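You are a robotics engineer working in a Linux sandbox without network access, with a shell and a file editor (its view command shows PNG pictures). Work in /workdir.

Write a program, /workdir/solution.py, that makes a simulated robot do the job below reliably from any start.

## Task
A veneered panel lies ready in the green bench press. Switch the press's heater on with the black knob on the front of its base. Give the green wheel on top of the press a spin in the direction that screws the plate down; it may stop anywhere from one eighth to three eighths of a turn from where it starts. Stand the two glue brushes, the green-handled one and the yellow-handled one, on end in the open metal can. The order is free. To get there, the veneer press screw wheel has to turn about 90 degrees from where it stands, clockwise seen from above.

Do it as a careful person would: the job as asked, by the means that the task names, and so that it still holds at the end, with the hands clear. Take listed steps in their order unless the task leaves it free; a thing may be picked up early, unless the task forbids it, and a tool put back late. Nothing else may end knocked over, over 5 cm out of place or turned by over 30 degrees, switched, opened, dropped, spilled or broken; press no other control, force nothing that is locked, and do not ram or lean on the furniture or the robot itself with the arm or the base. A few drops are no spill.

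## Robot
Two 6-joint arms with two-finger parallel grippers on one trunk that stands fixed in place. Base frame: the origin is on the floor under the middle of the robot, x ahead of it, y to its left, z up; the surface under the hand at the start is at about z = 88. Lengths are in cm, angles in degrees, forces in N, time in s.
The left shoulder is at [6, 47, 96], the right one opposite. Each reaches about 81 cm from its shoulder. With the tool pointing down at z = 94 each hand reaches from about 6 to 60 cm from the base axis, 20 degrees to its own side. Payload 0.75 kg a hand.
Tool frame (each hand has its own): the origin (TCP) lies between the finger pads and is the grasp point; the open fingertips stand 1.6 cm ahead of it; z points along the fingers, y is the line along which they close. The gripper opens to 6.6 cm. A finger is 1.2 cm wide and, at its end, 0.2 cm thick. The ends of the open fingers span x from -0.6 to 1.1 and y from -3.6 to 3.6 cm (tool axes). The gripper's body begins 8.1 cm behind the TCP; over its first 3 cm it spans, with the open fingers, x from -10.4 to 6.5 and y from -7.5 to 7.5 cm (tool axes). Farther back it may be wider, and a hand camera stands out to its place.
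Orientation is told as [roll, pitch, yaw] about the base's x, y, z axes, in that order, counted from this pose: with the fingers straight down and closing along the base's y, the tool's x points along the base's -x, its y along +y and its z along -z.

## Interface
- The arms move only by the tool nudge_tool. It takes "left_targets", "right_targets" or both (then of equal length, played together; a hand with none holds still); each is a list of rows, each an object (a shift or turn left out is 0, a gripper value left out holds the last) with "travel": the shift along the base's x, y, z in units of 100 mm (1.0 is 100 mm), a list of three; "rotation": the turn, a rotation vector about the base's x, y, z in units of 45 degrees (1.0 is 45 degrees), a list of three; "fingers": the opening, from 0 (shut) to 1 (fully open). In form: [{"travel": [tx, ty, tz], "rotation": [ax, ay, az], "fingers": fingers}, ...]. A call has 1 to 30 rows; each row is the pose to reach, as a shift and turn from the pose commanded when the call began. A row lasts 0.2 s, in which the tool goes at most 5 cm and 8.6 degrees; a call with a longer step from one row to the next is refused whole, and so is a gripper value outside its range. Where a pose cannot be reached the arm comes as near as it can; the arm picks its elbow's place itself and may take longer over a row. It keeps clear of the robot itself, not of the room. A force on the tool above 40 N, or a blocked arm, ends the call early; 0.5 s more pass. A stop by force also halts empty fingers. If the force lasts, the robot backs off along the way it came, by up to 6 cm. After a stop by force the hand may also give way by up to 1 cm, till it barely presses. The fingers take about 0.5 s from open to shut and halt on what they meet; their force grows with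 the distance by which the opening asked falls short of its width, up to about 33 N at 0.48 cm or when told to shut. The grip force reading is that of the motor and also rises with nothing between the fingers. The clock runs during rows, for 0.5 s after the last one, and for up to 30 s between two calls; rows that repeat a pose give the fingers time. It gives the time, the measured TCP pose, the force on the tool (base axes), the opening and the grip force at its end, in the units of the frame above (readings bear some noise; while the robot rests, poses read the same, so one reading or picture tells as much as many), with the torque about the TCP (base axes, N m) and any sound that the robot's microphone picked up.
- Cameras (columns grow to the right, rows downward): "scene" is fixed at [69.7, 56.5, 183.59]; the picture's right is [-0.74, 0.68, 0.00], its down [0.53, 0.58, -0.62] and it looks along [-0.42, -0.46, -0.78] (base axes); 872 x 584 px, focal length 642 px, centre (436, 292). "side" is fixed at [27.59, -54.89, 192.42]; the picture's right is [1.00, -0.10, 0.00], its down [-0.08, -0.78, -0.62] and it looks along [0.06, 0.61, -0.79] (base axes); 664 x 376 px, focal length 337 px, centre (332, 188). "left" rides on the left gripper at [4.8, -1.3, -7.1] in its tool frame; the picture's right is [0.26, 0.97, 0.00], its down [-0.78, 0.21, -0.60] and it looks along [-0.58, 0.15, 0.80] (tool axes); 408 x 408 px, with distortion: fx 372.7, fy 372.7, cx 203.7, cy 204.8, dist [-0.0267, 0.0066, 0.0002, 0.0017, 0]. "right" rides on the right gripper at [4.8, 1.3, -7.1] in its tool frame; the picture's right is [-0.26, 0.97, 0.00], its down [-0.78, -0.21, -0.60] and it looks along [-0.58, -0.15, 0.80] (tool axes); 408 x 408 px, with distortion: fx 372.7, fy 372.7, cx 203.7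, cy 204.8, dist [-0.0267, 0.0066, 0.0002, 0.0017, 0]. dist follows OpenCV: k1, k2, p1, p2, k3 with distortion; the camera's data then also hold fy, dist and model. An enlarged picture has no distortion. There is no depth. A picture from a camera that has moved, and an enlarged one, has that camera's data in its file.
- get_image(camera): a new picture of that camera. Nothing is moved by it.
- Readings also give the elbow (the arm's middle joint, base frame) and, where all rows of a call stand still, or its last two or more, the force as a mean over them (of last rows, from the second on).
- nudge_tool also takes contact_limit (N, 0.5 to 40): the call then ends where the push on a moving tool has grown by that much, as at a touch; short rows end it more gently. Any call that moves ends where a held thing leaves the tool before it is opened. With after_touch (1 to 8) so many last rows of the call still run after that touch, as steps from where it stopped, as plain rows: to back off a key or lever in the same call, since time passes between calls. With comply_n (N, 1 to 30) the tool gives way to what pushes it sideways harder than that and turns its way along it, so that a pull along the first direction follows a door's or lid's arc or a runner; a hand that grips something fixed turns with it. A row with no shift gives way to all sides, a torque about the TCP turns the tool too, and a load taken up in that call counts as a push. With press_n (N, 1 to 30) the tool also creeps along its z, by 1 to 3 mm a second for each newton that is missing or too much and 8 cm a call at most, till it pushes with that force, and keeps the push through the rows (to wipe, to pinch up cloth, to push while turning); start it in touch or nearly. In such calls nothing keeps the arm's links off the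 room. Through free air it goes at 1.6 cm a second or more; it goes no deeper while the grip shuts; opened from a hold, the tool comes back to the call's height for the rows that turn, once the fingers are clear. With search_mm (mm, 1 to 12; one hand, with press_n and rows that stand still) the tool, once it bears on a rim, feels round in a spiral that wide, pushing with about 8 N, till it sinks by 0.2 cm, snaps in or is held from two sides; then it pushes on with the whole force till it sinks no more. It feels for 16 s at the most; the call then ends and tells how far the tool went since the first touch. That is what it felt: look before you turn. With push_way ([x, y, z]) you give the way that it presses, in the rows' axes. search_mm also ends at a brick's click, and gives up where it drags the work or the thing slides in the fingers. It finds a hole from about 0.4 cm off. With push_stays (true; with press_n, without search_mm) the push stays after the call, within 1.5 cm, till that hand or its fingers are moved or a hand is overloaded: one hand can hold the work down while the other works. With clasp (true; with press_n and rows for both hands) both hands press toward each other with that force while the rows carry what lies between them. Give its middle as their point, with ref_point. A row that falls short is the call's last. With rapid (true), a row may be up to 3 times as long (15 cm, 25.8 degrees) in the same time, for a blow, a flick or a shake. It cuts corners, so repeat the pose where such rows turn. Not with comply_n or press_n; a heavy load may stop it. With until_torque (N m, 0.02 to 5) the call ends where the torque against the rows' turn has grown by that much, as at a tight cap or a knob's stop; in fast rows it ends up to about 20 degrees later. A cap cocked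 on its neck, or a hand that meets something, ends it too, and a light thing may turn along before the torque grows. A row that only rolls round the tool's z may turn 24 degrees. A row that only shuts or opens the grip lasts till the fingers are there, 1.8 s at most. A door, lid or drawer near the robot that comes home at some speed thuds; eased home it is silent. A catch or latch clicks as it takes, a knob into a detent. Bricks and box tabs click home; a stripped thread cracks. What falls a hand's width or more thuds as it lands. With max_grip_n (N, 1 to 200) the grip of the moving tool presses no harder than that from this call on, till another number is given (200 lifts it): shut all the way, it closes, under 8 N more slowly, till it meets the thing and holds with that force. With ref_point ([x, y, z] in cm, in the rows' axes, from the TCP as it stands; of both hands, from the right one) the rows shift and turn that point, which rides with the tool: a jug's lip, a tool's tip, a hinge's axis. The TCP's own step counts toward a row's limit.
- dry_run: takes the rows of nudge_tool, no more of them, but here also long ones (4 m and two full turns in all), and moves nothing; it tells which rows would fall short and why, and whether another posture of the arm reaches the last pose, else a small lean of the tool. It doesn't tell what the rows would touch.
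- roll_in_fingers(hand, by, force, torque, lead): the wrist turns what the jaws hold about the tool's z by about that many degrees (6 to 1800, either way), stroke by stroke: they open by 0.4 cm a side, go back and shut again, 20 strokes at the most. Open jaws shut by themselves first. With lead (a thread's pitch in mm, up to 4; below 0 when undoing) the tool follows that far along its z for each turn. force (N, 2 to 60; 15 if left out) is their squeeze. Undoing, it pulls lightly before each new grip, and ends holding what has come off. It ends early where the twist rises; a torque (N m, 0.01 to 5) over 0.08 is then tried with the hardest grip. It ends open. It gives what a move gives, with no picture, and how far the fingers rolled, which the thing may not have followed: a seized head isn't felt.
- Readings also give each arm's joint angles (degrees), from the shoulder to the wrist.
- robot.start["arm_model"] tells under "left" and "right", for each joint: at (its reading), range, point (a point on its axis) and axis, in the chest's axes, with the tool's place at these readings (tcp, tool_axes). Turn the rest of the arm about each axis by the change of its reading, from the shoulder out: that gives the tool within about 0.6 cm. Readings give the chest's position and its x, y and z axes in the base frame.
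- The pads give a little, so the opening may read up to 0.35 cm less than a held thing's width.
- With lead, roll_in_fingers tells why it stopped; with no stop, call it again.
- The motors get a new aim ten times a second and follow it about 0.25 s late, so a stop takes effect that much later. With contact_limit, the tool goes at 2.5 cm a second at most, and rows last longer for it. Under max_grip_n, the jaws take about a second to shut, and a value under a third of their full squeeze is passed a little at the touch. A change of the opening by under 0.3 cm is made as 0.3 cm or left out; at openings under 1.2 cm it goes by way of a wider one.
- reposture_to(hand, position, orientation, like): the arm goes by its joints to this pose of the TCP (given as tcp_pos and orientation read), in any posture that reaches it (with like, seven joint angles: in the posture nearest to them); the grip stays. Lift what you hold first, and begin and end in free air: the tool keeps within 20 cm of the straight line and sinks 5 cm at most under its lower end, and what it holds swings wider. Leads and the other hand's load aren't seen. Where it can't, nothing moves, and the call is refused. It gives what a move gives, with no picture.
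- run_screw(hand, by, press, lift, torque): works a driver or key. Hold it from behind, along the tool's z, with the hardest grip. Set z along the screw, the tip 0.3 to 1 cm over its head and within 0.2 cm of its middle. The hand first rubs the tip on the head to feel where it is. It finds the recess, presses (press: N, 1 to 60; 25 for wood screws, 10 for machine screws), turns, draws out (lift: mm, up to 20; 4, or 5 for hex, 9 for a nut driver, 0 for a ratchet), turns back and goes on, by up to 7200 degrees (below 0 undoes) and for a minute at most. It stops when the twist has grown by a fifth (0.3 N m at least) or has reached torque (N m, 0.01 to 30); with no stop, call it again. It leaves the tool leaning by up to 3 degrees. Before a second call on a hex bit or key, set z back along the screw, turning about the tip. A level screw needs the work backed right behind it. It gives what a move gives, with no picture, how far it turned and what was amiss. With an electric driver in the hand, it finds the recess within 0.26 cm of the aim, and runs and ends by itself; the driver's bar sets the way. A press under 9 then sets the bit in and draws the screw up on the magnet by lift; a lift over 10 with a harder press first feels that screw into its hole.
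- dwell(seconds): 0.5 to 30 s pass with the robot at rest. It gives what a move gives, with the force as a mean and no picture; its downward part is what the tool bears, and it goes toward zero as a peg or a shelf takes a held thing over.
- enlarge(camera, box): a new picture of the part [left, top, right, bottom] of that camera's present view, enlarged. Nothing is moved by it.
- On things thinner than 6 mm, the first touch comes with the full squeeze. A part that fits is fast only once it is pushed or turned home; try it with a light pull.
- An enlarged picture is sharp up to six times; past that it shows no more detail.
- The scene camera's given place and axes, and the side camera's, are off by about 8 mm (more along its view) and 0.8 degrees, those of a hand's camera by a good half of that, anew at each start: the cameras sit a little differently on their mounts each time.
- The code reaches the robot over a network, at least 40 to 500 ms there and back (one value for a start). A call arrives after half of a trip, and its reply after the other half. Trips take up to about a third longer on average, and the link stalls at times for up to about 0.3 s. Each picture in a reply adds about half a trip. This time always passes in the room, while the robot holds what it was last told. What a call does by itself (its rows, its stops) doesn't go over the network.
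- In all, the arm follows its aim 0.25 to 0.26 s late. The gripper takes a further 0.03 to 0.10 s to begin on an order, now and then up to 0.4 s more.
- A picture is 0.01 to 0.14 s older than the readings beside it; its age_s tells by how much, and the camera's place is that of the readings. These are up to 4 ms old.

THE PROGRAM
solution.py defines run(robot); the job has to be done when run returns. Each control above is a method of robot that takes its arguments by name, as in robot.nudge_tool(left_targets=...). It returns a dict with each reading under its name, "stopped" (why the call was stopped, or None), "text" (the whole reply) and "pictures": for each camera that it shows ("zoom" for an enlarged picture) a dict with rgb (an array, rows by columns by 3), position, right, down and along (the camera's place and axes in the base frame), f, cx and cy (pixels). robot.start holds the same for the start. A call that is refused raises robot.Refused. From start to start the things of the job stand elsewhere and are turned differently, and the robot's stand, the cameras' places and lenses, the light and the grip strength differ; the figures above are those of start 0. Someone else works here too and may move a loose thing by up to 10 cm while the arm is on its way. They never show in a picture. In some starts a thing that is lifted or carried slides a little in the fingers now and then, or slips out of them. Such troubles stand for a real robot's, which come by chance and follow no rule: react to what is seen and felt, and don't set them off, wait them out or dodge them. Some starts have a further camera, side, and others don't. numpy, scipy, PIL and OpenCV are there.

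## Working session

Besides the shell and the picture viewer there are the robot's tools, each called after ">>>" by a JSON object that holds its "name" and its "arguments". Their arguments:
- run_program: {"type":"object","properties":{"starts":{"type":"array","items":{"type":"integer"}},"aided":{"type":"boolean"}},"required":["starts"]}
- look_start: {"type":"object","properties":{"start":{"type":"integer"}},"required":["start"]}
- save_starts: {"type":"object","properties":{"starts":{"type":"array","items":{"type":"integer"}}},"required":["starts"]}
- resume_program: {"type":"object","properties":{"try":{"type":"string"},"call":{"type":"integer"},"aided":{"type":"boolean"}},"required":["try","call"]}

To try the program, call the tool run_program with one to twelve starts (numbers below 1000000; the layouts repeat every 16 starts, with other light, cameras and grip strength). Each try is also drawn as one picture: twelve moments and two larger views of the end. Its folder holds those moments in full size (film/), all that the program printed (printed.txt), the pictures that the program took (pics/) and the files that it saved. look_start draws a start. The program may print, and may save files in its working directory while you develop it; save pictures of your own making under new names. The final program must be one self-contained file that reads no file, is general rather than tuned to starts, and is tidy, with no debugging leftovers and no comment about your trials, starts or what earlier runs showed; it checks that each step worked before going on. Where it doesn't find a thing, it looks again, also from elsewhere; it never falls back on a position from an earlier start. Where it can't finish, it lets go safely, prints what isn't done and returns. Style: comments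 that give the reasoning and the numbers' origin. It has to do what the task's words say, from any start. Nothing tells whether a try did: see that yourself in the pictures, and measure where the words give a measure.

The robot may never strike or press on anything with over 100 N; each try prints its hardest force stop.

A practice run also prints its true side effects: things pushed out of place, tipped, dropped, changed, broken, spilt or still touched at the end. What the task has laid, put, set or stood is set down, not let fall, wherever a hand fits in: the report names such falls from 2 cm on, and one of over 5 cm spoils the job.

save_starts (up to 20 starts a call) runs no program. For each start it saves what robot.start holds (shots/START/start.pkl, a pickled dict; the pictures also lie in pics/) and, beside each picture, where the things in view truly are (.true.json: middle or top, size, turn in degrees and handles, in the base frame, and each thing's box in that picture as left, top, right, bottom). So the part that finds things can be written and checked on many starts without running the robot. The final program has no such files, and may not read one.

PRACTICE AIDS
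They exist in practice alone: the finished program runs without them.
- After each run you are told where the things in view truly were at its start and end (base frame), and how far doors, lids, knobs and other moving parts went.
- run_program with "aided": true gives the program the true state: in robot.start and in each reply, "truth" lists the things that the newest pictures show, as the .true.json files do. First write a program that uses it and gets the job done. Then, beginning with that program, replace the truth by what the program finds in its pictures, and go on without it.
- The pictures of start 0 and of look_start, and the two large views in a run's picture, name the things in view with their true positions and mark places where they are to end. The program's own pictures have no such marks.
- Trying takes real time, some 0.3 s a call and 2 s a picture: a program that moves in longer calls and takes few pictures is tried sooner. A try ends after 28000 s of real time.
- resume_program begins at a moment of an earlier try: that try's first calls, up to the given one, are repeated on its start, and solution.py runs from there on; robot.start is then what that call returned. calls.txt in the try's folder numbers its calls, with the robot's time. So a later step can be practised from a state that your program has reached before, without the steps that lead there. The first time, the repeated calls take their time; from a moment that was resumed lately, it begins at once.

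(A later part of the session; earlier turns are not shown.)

View /workdir/my/m0.png

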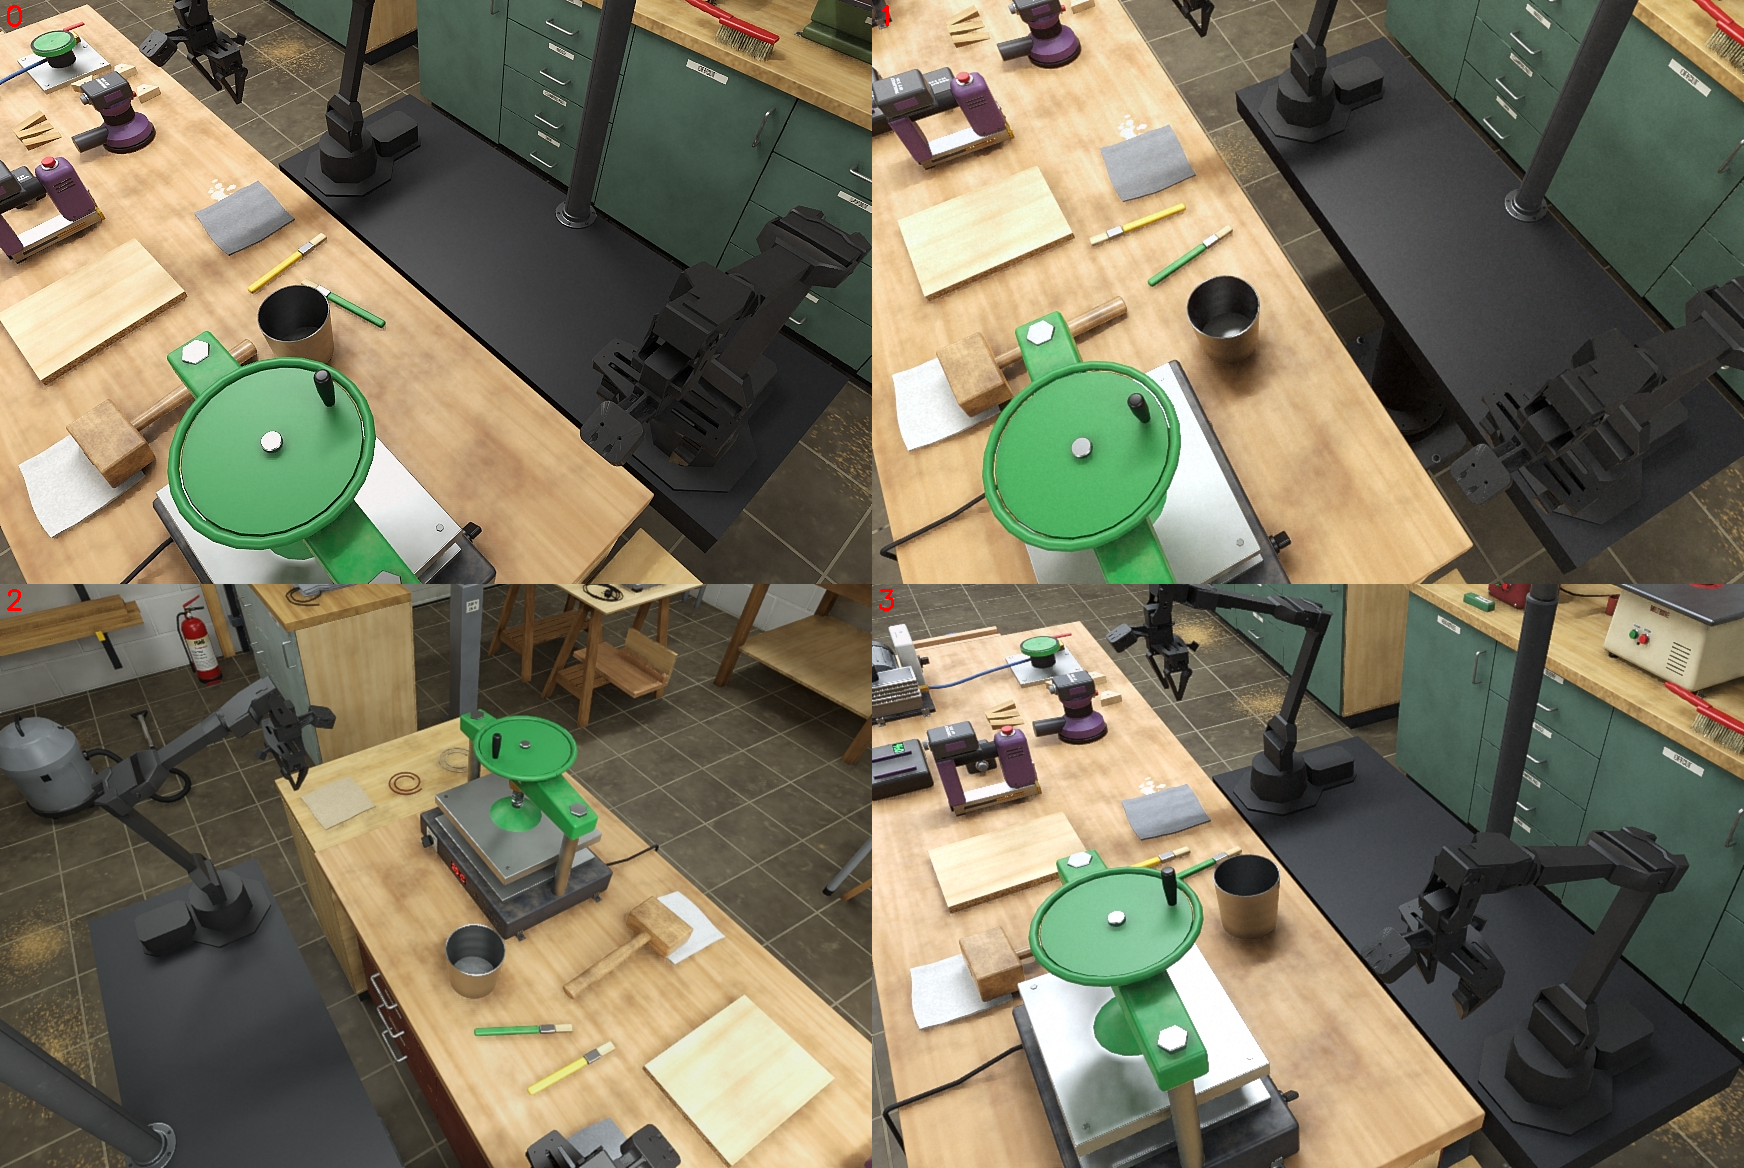

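View /workdir/my/m1.png

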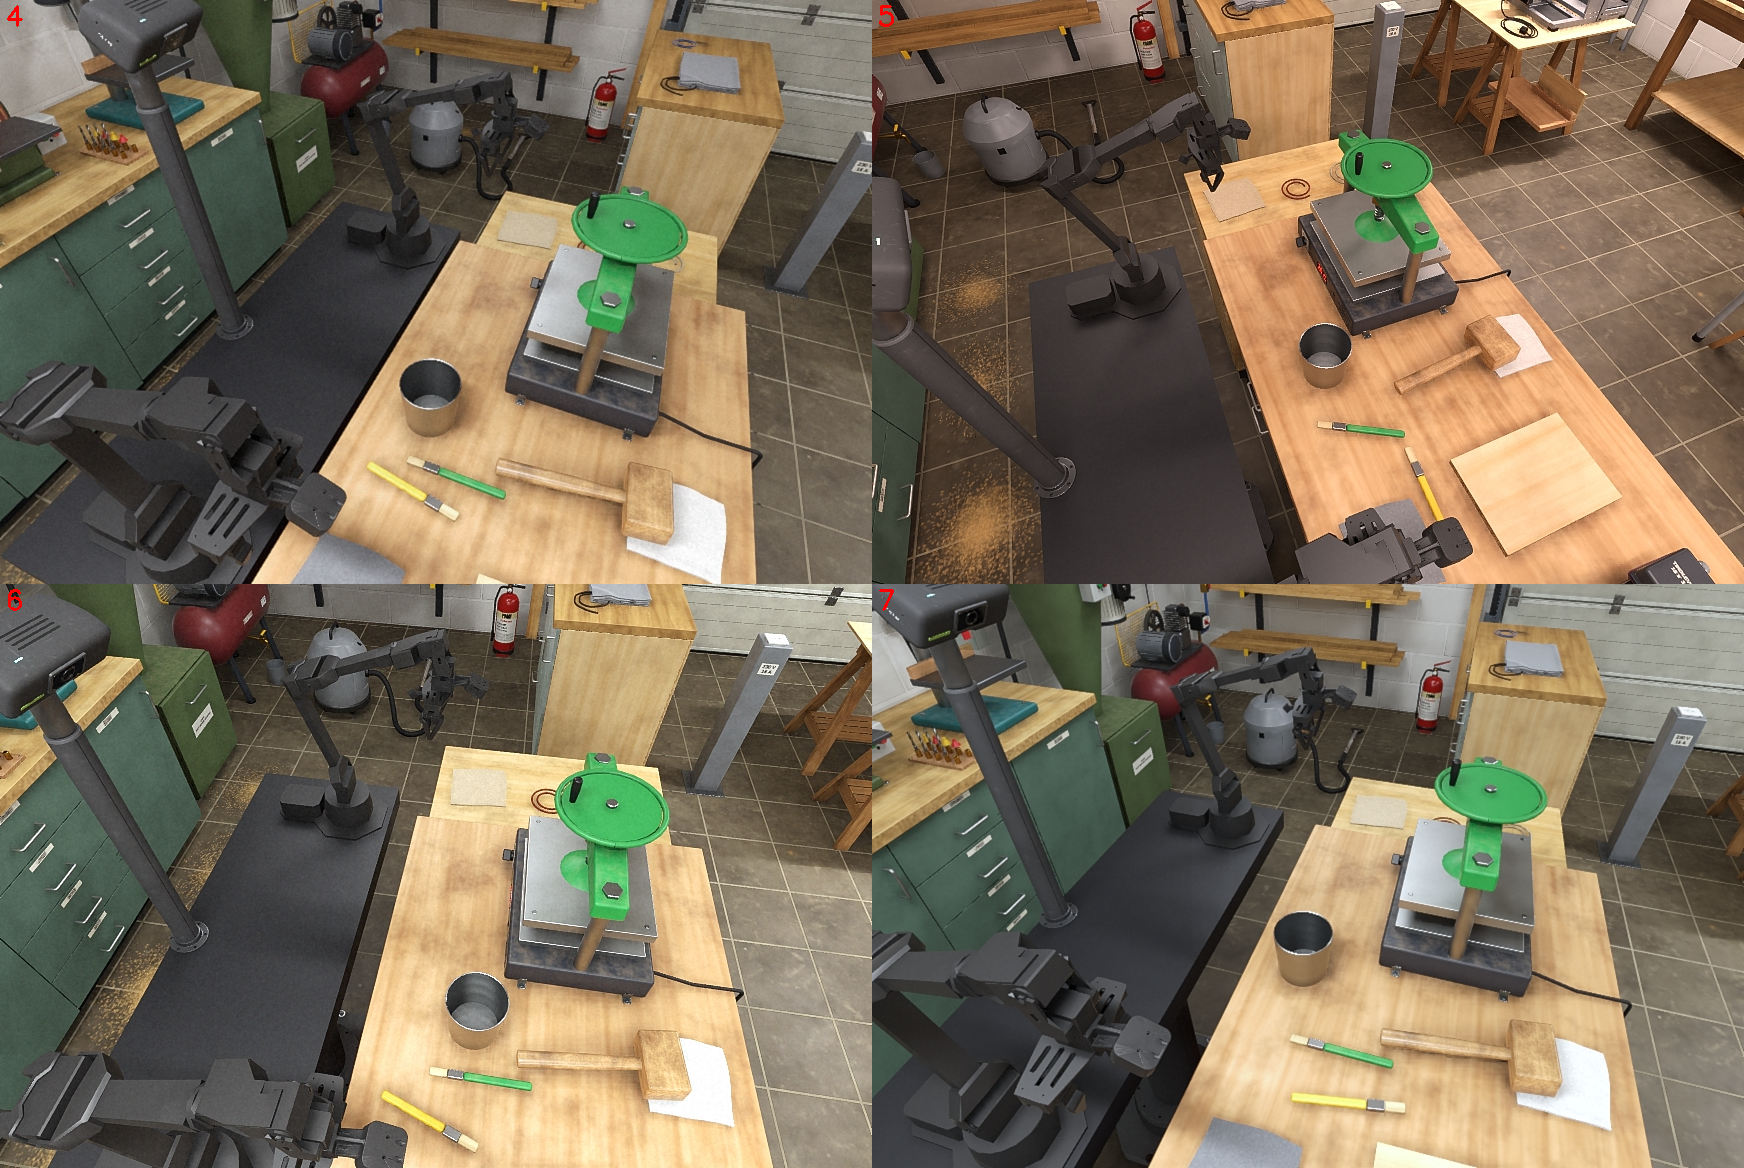

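View /workdir/my/m2.png

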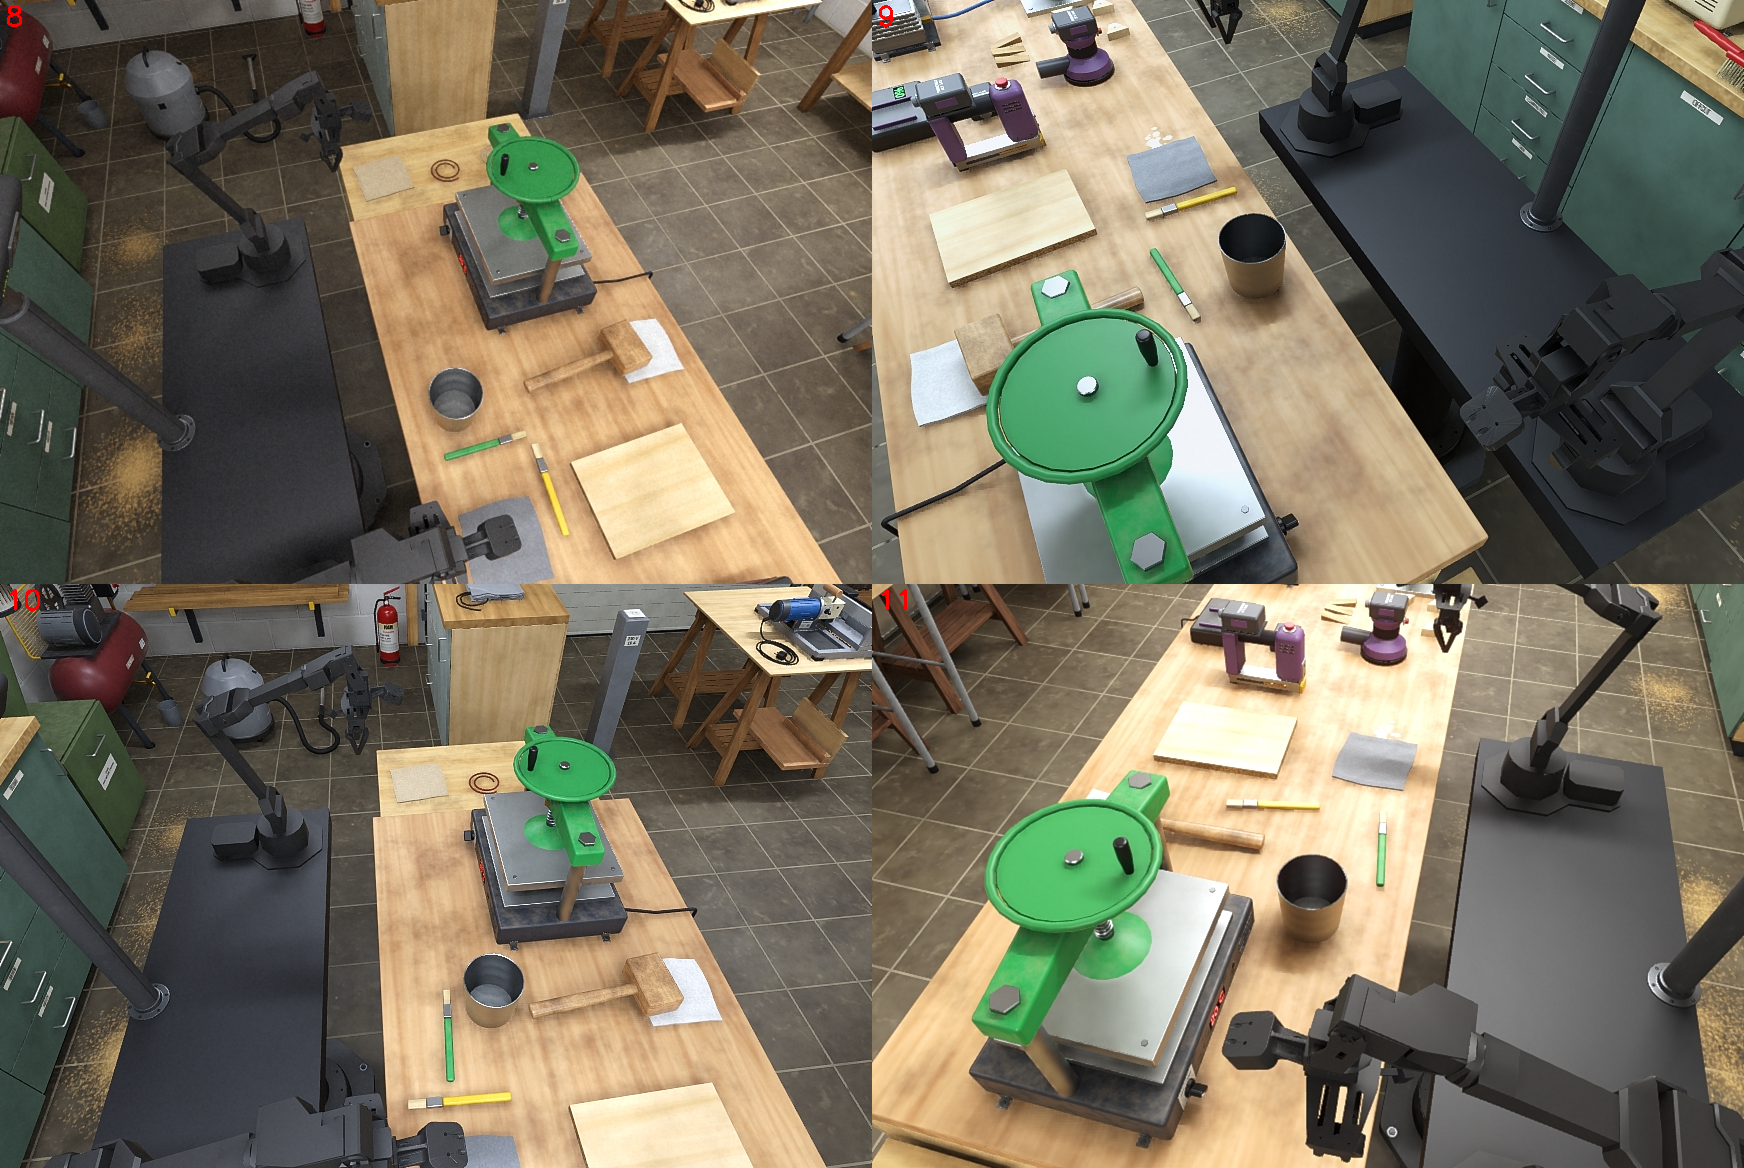

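View /workdir/my/m3.png

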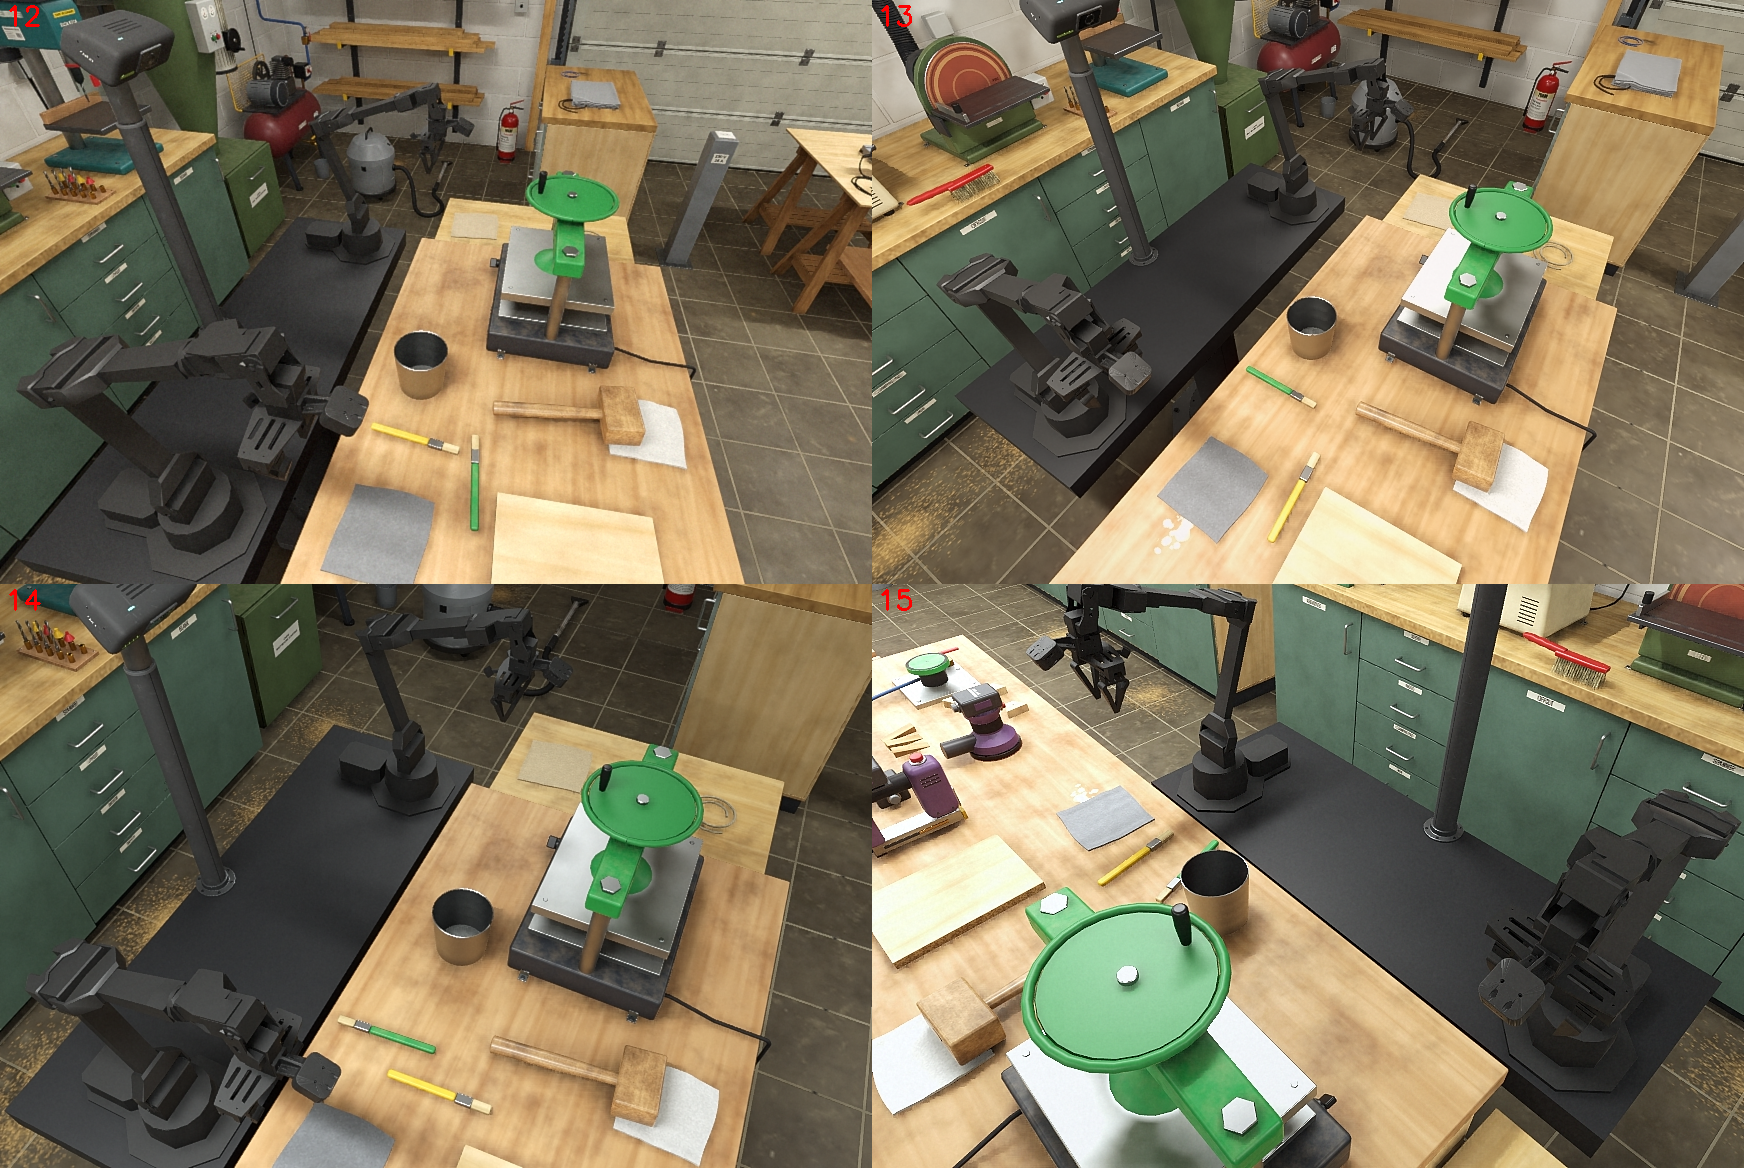

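```bash
cd /workdir; cat > lib0.py <<'E'
import numpy as np, cv2, pickle
from scipy.spatial.transform import Rotation as Rot
R0=np.diag([-1.,1.,-1.])
def rv(v): return Rot.from_rotvec(np.radians(np.asarray(v,float))).as_matrix()
def ori(rpy): return Rot.from_euler('xyz',rpy,degrees=True).as_matrix()@R0
def rpy(R): return Rot.from_matrix(R@R0.T).as_euler('xyz',degrees=True)
def vec(R): return np.degrees(Rot.from_matrix(R).as_rotvec())
class Bot:
    def __init__(s,robot):
        s.r=robot; s.last=robot.start; s.n=0; s.log=[]
    def pose(s,h): return np.array(s.last[h+'_tcp_pos'],float), ori(s.last[h+'_orientation'])
    def take(s,rep,tag=''):
        if 'left_tcp_pos' in rep: s.last=rep
        return rep
    def show(s,h,tag=''):
        l=s.last
        print(tag,'t',l['clock'],'p',l[h+'_tcp_pos'],'o',l[h+'_orientation'],'F',l[h+'_wrist_force'],'M',l[h+'_moment'],'w',l[h+'_grip_width'],l[h+'_finger_force'],'q',l[h+'_joint angles'],'stop',l['stopped'])
    def move(s,h,p=None,R=None,f=None,step=3.,ang=6.,hold=0,**kw):
        p0,Ra=s.pose(h)
        d=np.zeros(3) if p is None else np.asarray(p,float)-p0
        w=np.zeros(3) if R is None else vec(R@Ra.T)
        return s.rel(h,d,w,f,step,ang,hold,**kw)
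    def rel(s,h,d=(0,0,0),w=(0,0,0),f=None,step=3.,ang=6.,hold=0,**kw):
        d=np.asarray(d,float);w=np.asarray(w,float)
        n=int(min(30-hold,max(1,np.ceil(np.linalg.norm(d)/step),np.ceil(np.linalg.norm(w)/ang))))
        rows=[{'travel':list(d*min(k,n)/n/10),'rotation':list(w*min(k,n)/n/45)} for k in range(1,n+1+hold)]
        if f is not None: rows[0]['fingers']=f
        return s.take(s.r.nudge_tool(**{h+'_targets':rows},**kw))
    def pic(s,c):
        rep=s.r.get_image(camera=c); s.take(rep); return rep['pictures'][c]
    def zoom(s,c,box):
        rep=s.r.enlarge(camera=c,box=[int(b) for b in box]); return rep['pictures']['zoom']
def proj(c,P):
    d=np.asarray(P,float)-c['position']; z=d@c['along']
    return np.stack([c['cx']+c['f']*(d@c['right'])/z,c['cy']+c['f']*(d@c['down'])/z],-1)
def truth(rep,name):
    T=rep['truth']
    if isinstance(T,dict): T=T['things']
    for t in T:
        if t['name']==name: return t
E
cat > e1.py <<'E'
def run(robot):
    b=Bot(robot)
    print(robot.start.keys()); print(str(robot.start['truth'])[:300])
    K=np.array(truth(robot.start,'veneer press heater switch')['centre'])
    W=np.array(truth(robot.start,'veneer press screw wheel')['pivot'])
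    sc=robot.start['pictures']['scene']
    for P,r in((K,40),(W,90),(truth(robot.start,'boiler can')['centre'],70),(truth(robot.start,'glue brush')['centre'],70),(truth(robot.start,'hide glue brush')['centre'],70)):
        u=proj(sc,P); z=b.zoom('scene',[u[0]-r,u[1]-r,u[0]+r,u[1]+r]); print({k:(v if k!='rgb' else v.shape) for k,v in z.items()})
    R=ori([0,-35,0])
    rep=b.move('left',K+[-16,0,14],R); print(rep['text']); print(rep.keys(), rep['pictures'].keys())
    rep=robot.get_image(camera='left'); print(rep['text'],rep.keys())
    b.move('left',K+[-8,0,6],R); b.show('left'); print(K+[-8,0,6]); c=b.pic('left')
    u=proj(c,K); print(u); b.zoom('left',[u[0]-80,u[1]-80,u[0]+80,u[1]+80])
    b.pic('scene'); b.pic('side')
    print(robot.dry_run(left_targets=[{'travel':[0,0,1]},{'travel':[6,0,1]}])['text'])
E
cat lib0.py e1.py > solution.py
```

```text
(no output)
```

>>> {"name": "run_program", "arguments": {"starts": [2], "aided": true}}

```text
start 2: the program ran to its end; ended at 8 s after 13 calls; force stops 0; side effects: none; picture: runs/002_start2/film.png
truly, at the start (base frame, cm): veneer press heater switch middle [56.8, 36.0, 91.6], turned to -0.0 degrees (shut 0.0, open 90.0); veneer press screw wheel middle [72.7, 23.0, 122.3], turned to 0.0 degrees (shut 0.0, open 1800.0); glue brush middle [49.5, -16.2, 88.6], turned 153.0 degrees; boiler can middle [47.4, -0.9, 93.5], turned -84.0 degrees; hide glue brush middle [53.1, -27.0, 88.6], turned 178.0 degrees; glue rag middle [45.3, -44.7, 88.3], its own corners [[36.9, -52.5, 88.4], [52.6, -53.0, 88.3], [53.4, -37.3, 88.3], [37.7, -36.8, 88.4]], 100% lying open
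truly, at the end (base frame, cm): veneer press heater switch middle [56.8, 36.0, 91.6], turned to -0.0 degrees (shut 0.0, open 90.0); veneer press screw wheel middle [72.7, 23.0, 122.3], turned to 0.0 degrees (shut 0.0, open 1800.0); glue brush middle [49.5, -16.2, 88.6], turned 153.0 degrees; boiler can middle [47.4, -0.9, 93.5], turned -84.0 degrees; hide glue brush middle [53.1, -27.0, 88.6], turned 178.0 degrees; laid-up veneer panel middle [73.0, 23.0, 97.4], turned 0.0 degrees; veneer press platen middle [73.0, 23.0, 103.2], slid to 0.0 (shut 0.0, open 4.0); glue rag middle [45.3, -44.7, 88.3], its own corners [[36.9, -52.5, 88.4], [52.6, -53.0, 88.3], [53.4, -37.3, 88.3], [37.7, -36.8, 88.4]], 100% lying open; tack cloth middle [46.2, 73.3, 80.3], its own corners [[38.6, 63.9, 80.4], [55.2, 65.7, 80.4], [53.6, 82.3, 80.3], [37.0, 80.5, 80.4]], 100% lying open; rubber clamping cord middle [67.5, 70.7, 80.3]
truly, parts that move: veneer press heater switch turns from 0 (shut) to 90 (open) degrees: -0 at the start, -0 to -0 on the way, -0 at the end; veneer press screw wheel turns from 0 (shut) to 1800 (open) degrees: 0 at the start, 0 to 0 on the way, 0 at the end; veneer press platen slides from 0 (shut) to 40 (open) mm: 0 at the start, 0 to 0 on the way, 0 at the end
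[ 0.3146,  0.5672, -0.7612]), 'f': 1782.6, 'cx': 150.5, 'cy': 678.1, 'age_s': 0.104, 'rgb': (584, 872, 3)}
{'position': array([ 12.15, -49.07, 192.24]), 'right': array([ 0.8745, -0.4851,  0.    ]), 'down': array([-0.3692, -0.6656, -0.6486]), 'along': array([ 0.3146,  0.5672, -0.7612]), 'f': 2291.9, 'cx': 285.8, 'cy': -87.6, 'age_s': 0.093, 'rgb': (584, 872, 3)}
{'position': array([ 12.15, -49.07, 192.24]), 'right': array([ 0.8745, -0.4851,  0.    ]), 'down': array([-0.3692, -0.6656, -0.6486]), 'along': array([ 0.3146,  0.5672, -0.7612]), 'f': 2291.9, 'cx': 85.6, 'cy': -367.1, 'age_s': 0.073, 'rgb': (584, 872, 3)}
{'position': array([ 12.15, -49.07, 192.24]), 'right': array([ 0.8745, -0.4851,  0.    ]), 'down': array([-0.3692, -0.6656, -0.6486]), 'along': array([ 0.3146,  0.5672, -0.7612]), 'f': 2291.9, 'cx': -114.6, 'cy': -529.8, 'age_s': 0.062, 'rgb': (584, 872, 3)}
clock: 4.0
left_tcp_pos: [40.61, 36.1, 106.04]
left_orientation: [-0.2, -35.0, 0.2]
left_wrist_force: [0.8, 0.0, 6.6]
left_moment: [0.1, 0.31, 0.06]
left_grip_width: 6.59
left_finger_force: 0.0
left_joint angles: [25.1, -19.1, 0.0, 116.5, -18.0, 51.6, 32.5]
left_elbow: [2.19, 48.82, 126.3]
right_tcp_pos: [30.03, -47.01, 115.82]
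right_orientation: [0.0, 0.3, -0.2]
right_wrist_force: [0.5, 0.2, 0.1]
right_moment: [-0.07, -0.05, -0.07]
right_grip_width: 6.59
right_finger_force: 0.1
right_joint angles: [0.0, -19.3, 0.0, 90.7, 0.0, 108.9, 0.2]
right_elbow: [1.7, -47.0, 126.31]
left joints allow a turn about the tool's z of: [210.0, -140.0]
chest position: [0.0, -0.01, 95.98]
chest axes: [[1.0, 0.0, 0.0], [0.0, 1.0, 0.0], [0.0, 0.0, 1.0]]
dict_keys(['stopped', 'text', 'clock', 'left_tcp_pos', 'left_orientation', 'left_wrist_force', 'left_moment', 'left_grip_width', 'left_finger_force', 'left_joint angles', 'left_elbow', 'right_tcp_pos', 'right_orientation', 'right_wrist_force', 'right_moment', 'right_grip_width', 'right_finger_force', 'right_joint angles', 'right_elbow', "left joints allow a turn about the tool's z of", 'chest position', 'chest axes', 'truth', 'pictures']) dict_keys([])
taken dict_keys(['stopped', 'text', 'taken', 'truth', 'pictures'])
 t 6.0 p [48.29, 36.01, 96.8] o [0.6, -34.3, -0.6] F [-13.0, 4.0, -1.8] M [0.05, 0.38, 0.16] w 6.59 0.0 q [19.7, -0.3, 0.0, 115.4, -20.4, 33.9, 33.0] stop None
[48.8 36.  97.6]
[180.84555085 156.86209139]
left hand would fall short: row 2 (row 2: the arm is stretched; short by 38.4 cm and 0.0 degrees; no clear posture reaches the last pose from here)
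```

```bash
cd /workdir; ls -R runs/002_start2 | head -60; cat runs/002_start2/calls.txt; head -5 runs/002_start2/printed.txt | cut -c1-600
cat > tile.py <<'E'
import sys,cv2,numpy as np
out=sys.argv[1]; cols=int(sys.argv[2]); h=int(sys.argv[3]); ims=[]
for f in sys.argv[4:]:
    im=cv2.imread(f); im=cv2.resize(im,(int(im.shape[1]*h/im.shape[0]),h),interpolation=cv2.INTER_AREA)
    p=f.split('/'); cv2.putText(im,(p[-3][:3]+' ' if len(p)>2 else '')+p[-1][:-4],(3,14),0,0.45,(0,0,255),1); ims.append(im)
rows=[np.hstack(ims[i:i+cols]) for i in range(0,len(ims),cols)]
W=max(r.shape[1] for r in rows)
cv2.imwrite(out,np.vstack([cv2.copyMakeBorder(r,0,0,0,W-r.shape[1],0) for r in rows]))
E
python3 tile.py my/t.png 3 400 $(ls runs/002_start2/pics/*.png | grep -v 000_)
```

```text
runs/002_start2:
calls.txt
film
film.png
pics
printed.txt
solution.py

runs/002_start2/film:
00_0s.png
01_0s.png
02_6s.png
03_6s.png
04_6s.png
05_6s.png
06_7s.png
07_7s.png
08_7s.png
09_7s.png
10_8s.png
11_8s.png

runs/002_start2/pics:
000_left.json
000_left.png
000_right.json
000_right.png
000_scene.json
000_scene.png
000_side.json
000_side.png
001_zoom.json
001_zoom.png
002_zoom.json
002_zoom.png
003_zoom.json
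003_zoom.png
004_zoom.json
004_zoom.png
005_zoom.json
005_zoom.png
007_left.json
007_left.png
010_left.json
010_left.png
011_zoom.json
011_zoom.png
012_scene.json
012_scene.png
013_side.json
013_side.png
1 0.2 s enlarge
2 0.5 s enlarge
3 0.9 s enlarge
4 1.3 s enlarge
5 1.7 s enlarge
6 4.0 s nudge_tool
7 4.2 s get_image
8 6.0 s nudge_tool
9 6.2 s get_image
10 6.6 s enlarge
11 7.0 s get_image
12 7.4 s get_image
13 7.7 s dry_run
dict_keys(['stopped', 'text', 'clock', 'left_tcp_pos', 'left_orientation', 'left_wrist_force', 'left_moment', 'left_grip_width', 'left_finger_force', 'left_joint angles', 'left_elbow', 'right_tcp_pos', 'right_orientation', 'right_wrist_force', 'right_moment', 'right_grip_width', 'right_finger_force', 'right_joint angles', 'right_elbow', 'chest position', 'chest axes', 'truth', 'pictures', 'arm_model'])
[{'name': 'veneer press heater switch', 'centre': [56.8, 36.0, 91.6], 'handles': [[56.0, 36.0, 91.6]], 'moves': 'turns', 'axis': [1.0, 0.0, 0.0], 'pivot': [58.0, 36.0, 91.6], 'now': -0.0, 'shut_open': [0.0, 90.0]}, {'name': 'veneer press screw wheel', 'centre': [72.7, 23.0, 122.3], 'handles': [[65.8
{'position': array([ 12.15, -49.07, 192.24]), 'right': array([ 0.8745, -0.4851,  0.    ]), 'down': array([-0.3692, -0.6656, -0.6486]), 'along': array([ 0.3146,  0.5672, -0.7612]), 'f': 4010.9, 'cx': 501.7, 'cy': 518.3, 'age_s': 0.068, 'rgb': (584, 872, 3)}
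{'position': array([ 12.15, -49.07, 192.24]), 'right': array([ 0.8745, -0.4851,  0.    ]), 'down': array([-0.3692, -0.6656, -0.6486]), 'along': array([ 0.3146,  0.5672, -0.7612]), 'f': 1782.6, 'cx': 150.5, 'cy': 678.1, 'age_s': 0.104, 'rgb': (584, 872, 3)}
{'position': array([ 12.15, -49.07, 192.24]), 'right': array([ 0.8745, -0.4851,  0.    ]), 'down': array([-0.3692, -0.6656, -0.6486]), 'along': array([ 0.3146,  0.5672, -0.7612]), 'f': 2291.9, 'cx': 285.8, 'cy': -87.6, 'age_s': 0.093, 'rgb': (584, 872, 3)}
```

View /workdir/my/t.png

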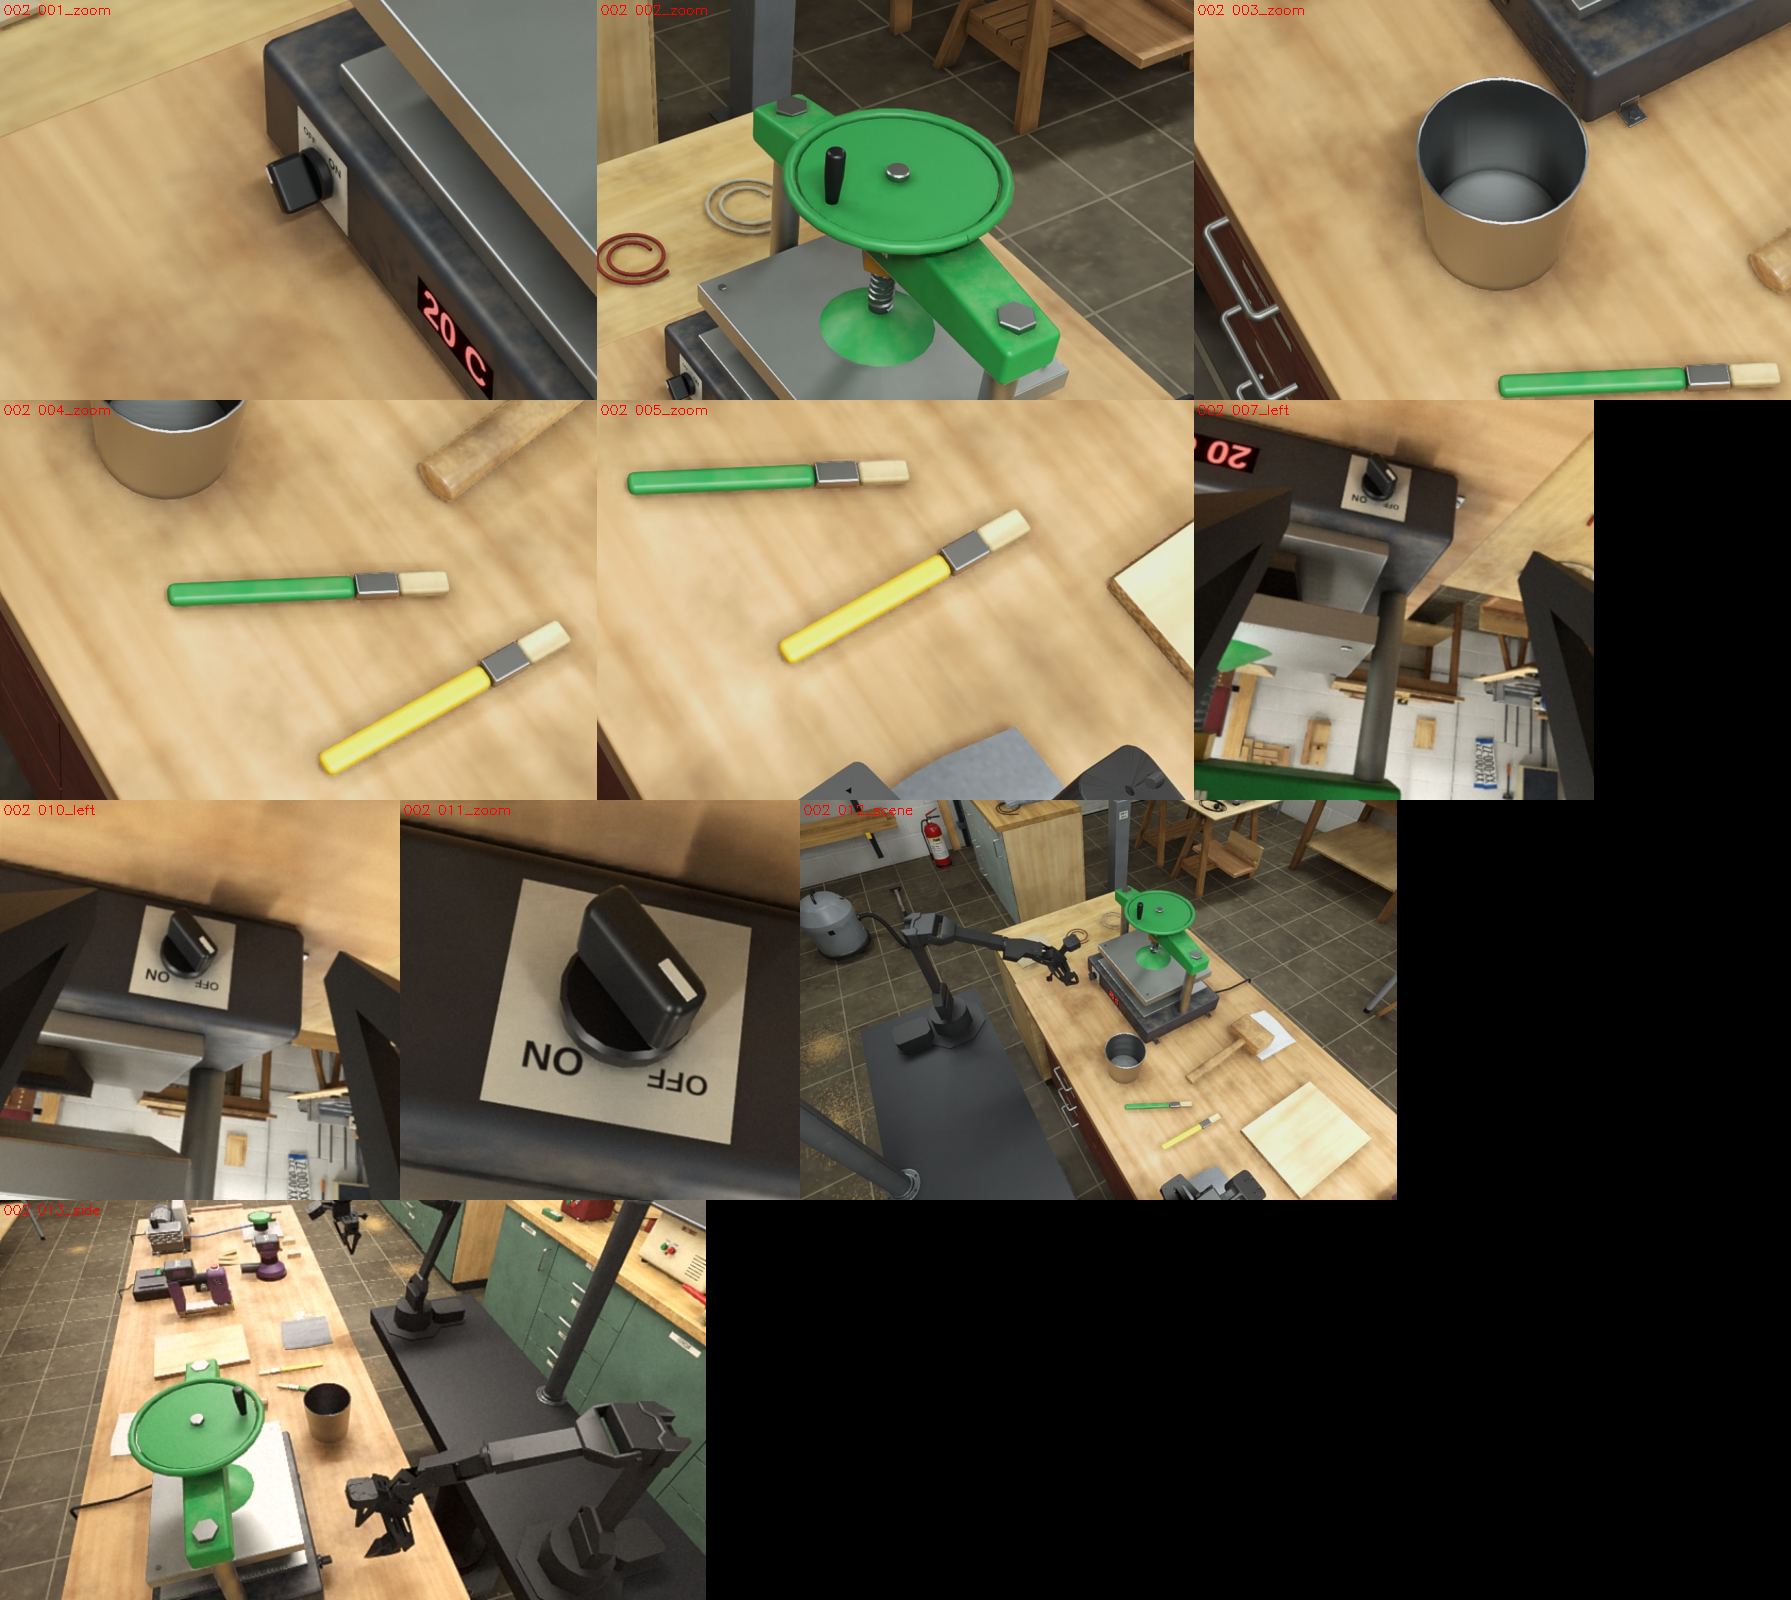

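```bash
cd /workdir; cat > kin.py <<'E'
class Arm:
    def __init__(s,start,h):
        m=start['arm_model'][h]; s.idx=[0,1,3,4,5,6]
        C=np.array(start['chest position'],float); A=np.array(start['chest axes'],float).T
        s.at=np.array(m['at'])[s.idx]; s.rng=np.array(m['range'])[s.idx]
        s.pt=(np.array(m['point'])@A.T+C)[s.idx]; s.ax=(np.array(m['axis'])@A.T)[s.idx]
        s.tcp=A@np.array(m['tcp'])+C; s.R=A@np.array(m['tool_axes']).T
    def fk(s,q):
        R=np.eye(3);t=np.zeros(3)
        for i in range(6):
            Q=rv(s.ax[i]*(q[i]-s.at[i])); t=t+R@(s.pt[i]-Q@s.pt[i]); R=R@Q
        return R@s.tcp+t,R@s.R
E
cat > e2.py <<'E'
def run(robot):
    b=Bot(robot)
    sc=robot.start['pictures']['scene']
    P=np.array([38.,-22,118])
    v=P+[0,0,6]-sc['position']; v/=np.linalg.norm(v); print(v)
    z=np.array([0,0,-1.]); z=z-v*(z@v); z/=np.linalg.norm(z)
    n=np.cross(z,v)
    for R in (np.stack([v,n,z],1),np.stack([n,-v,z],1),np.stack([-v,-n,z],1)):
        try:
            rep=b.take(robot.reposture_to(hand='right',position=list(P),orientation=list(rpy(R)))); print(rep['text'][-300:])
        except robot.Refused as e: print('refused',e); continue
        b.show('right')
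        for f in (1,0):
            b.rel('right',f=f,hold=3); b.show('right')
            p,Rr=b.pose('right'); u=proj(sc,p-Rr[:,2]*8); b.zoom('scene',[u[0]-105,u[1]-105,u[0]+105,u[1]+105]); b.pic('right')
E
cat lib0.py kin.py e2.py > solution.py
```

```text
(no output)
```

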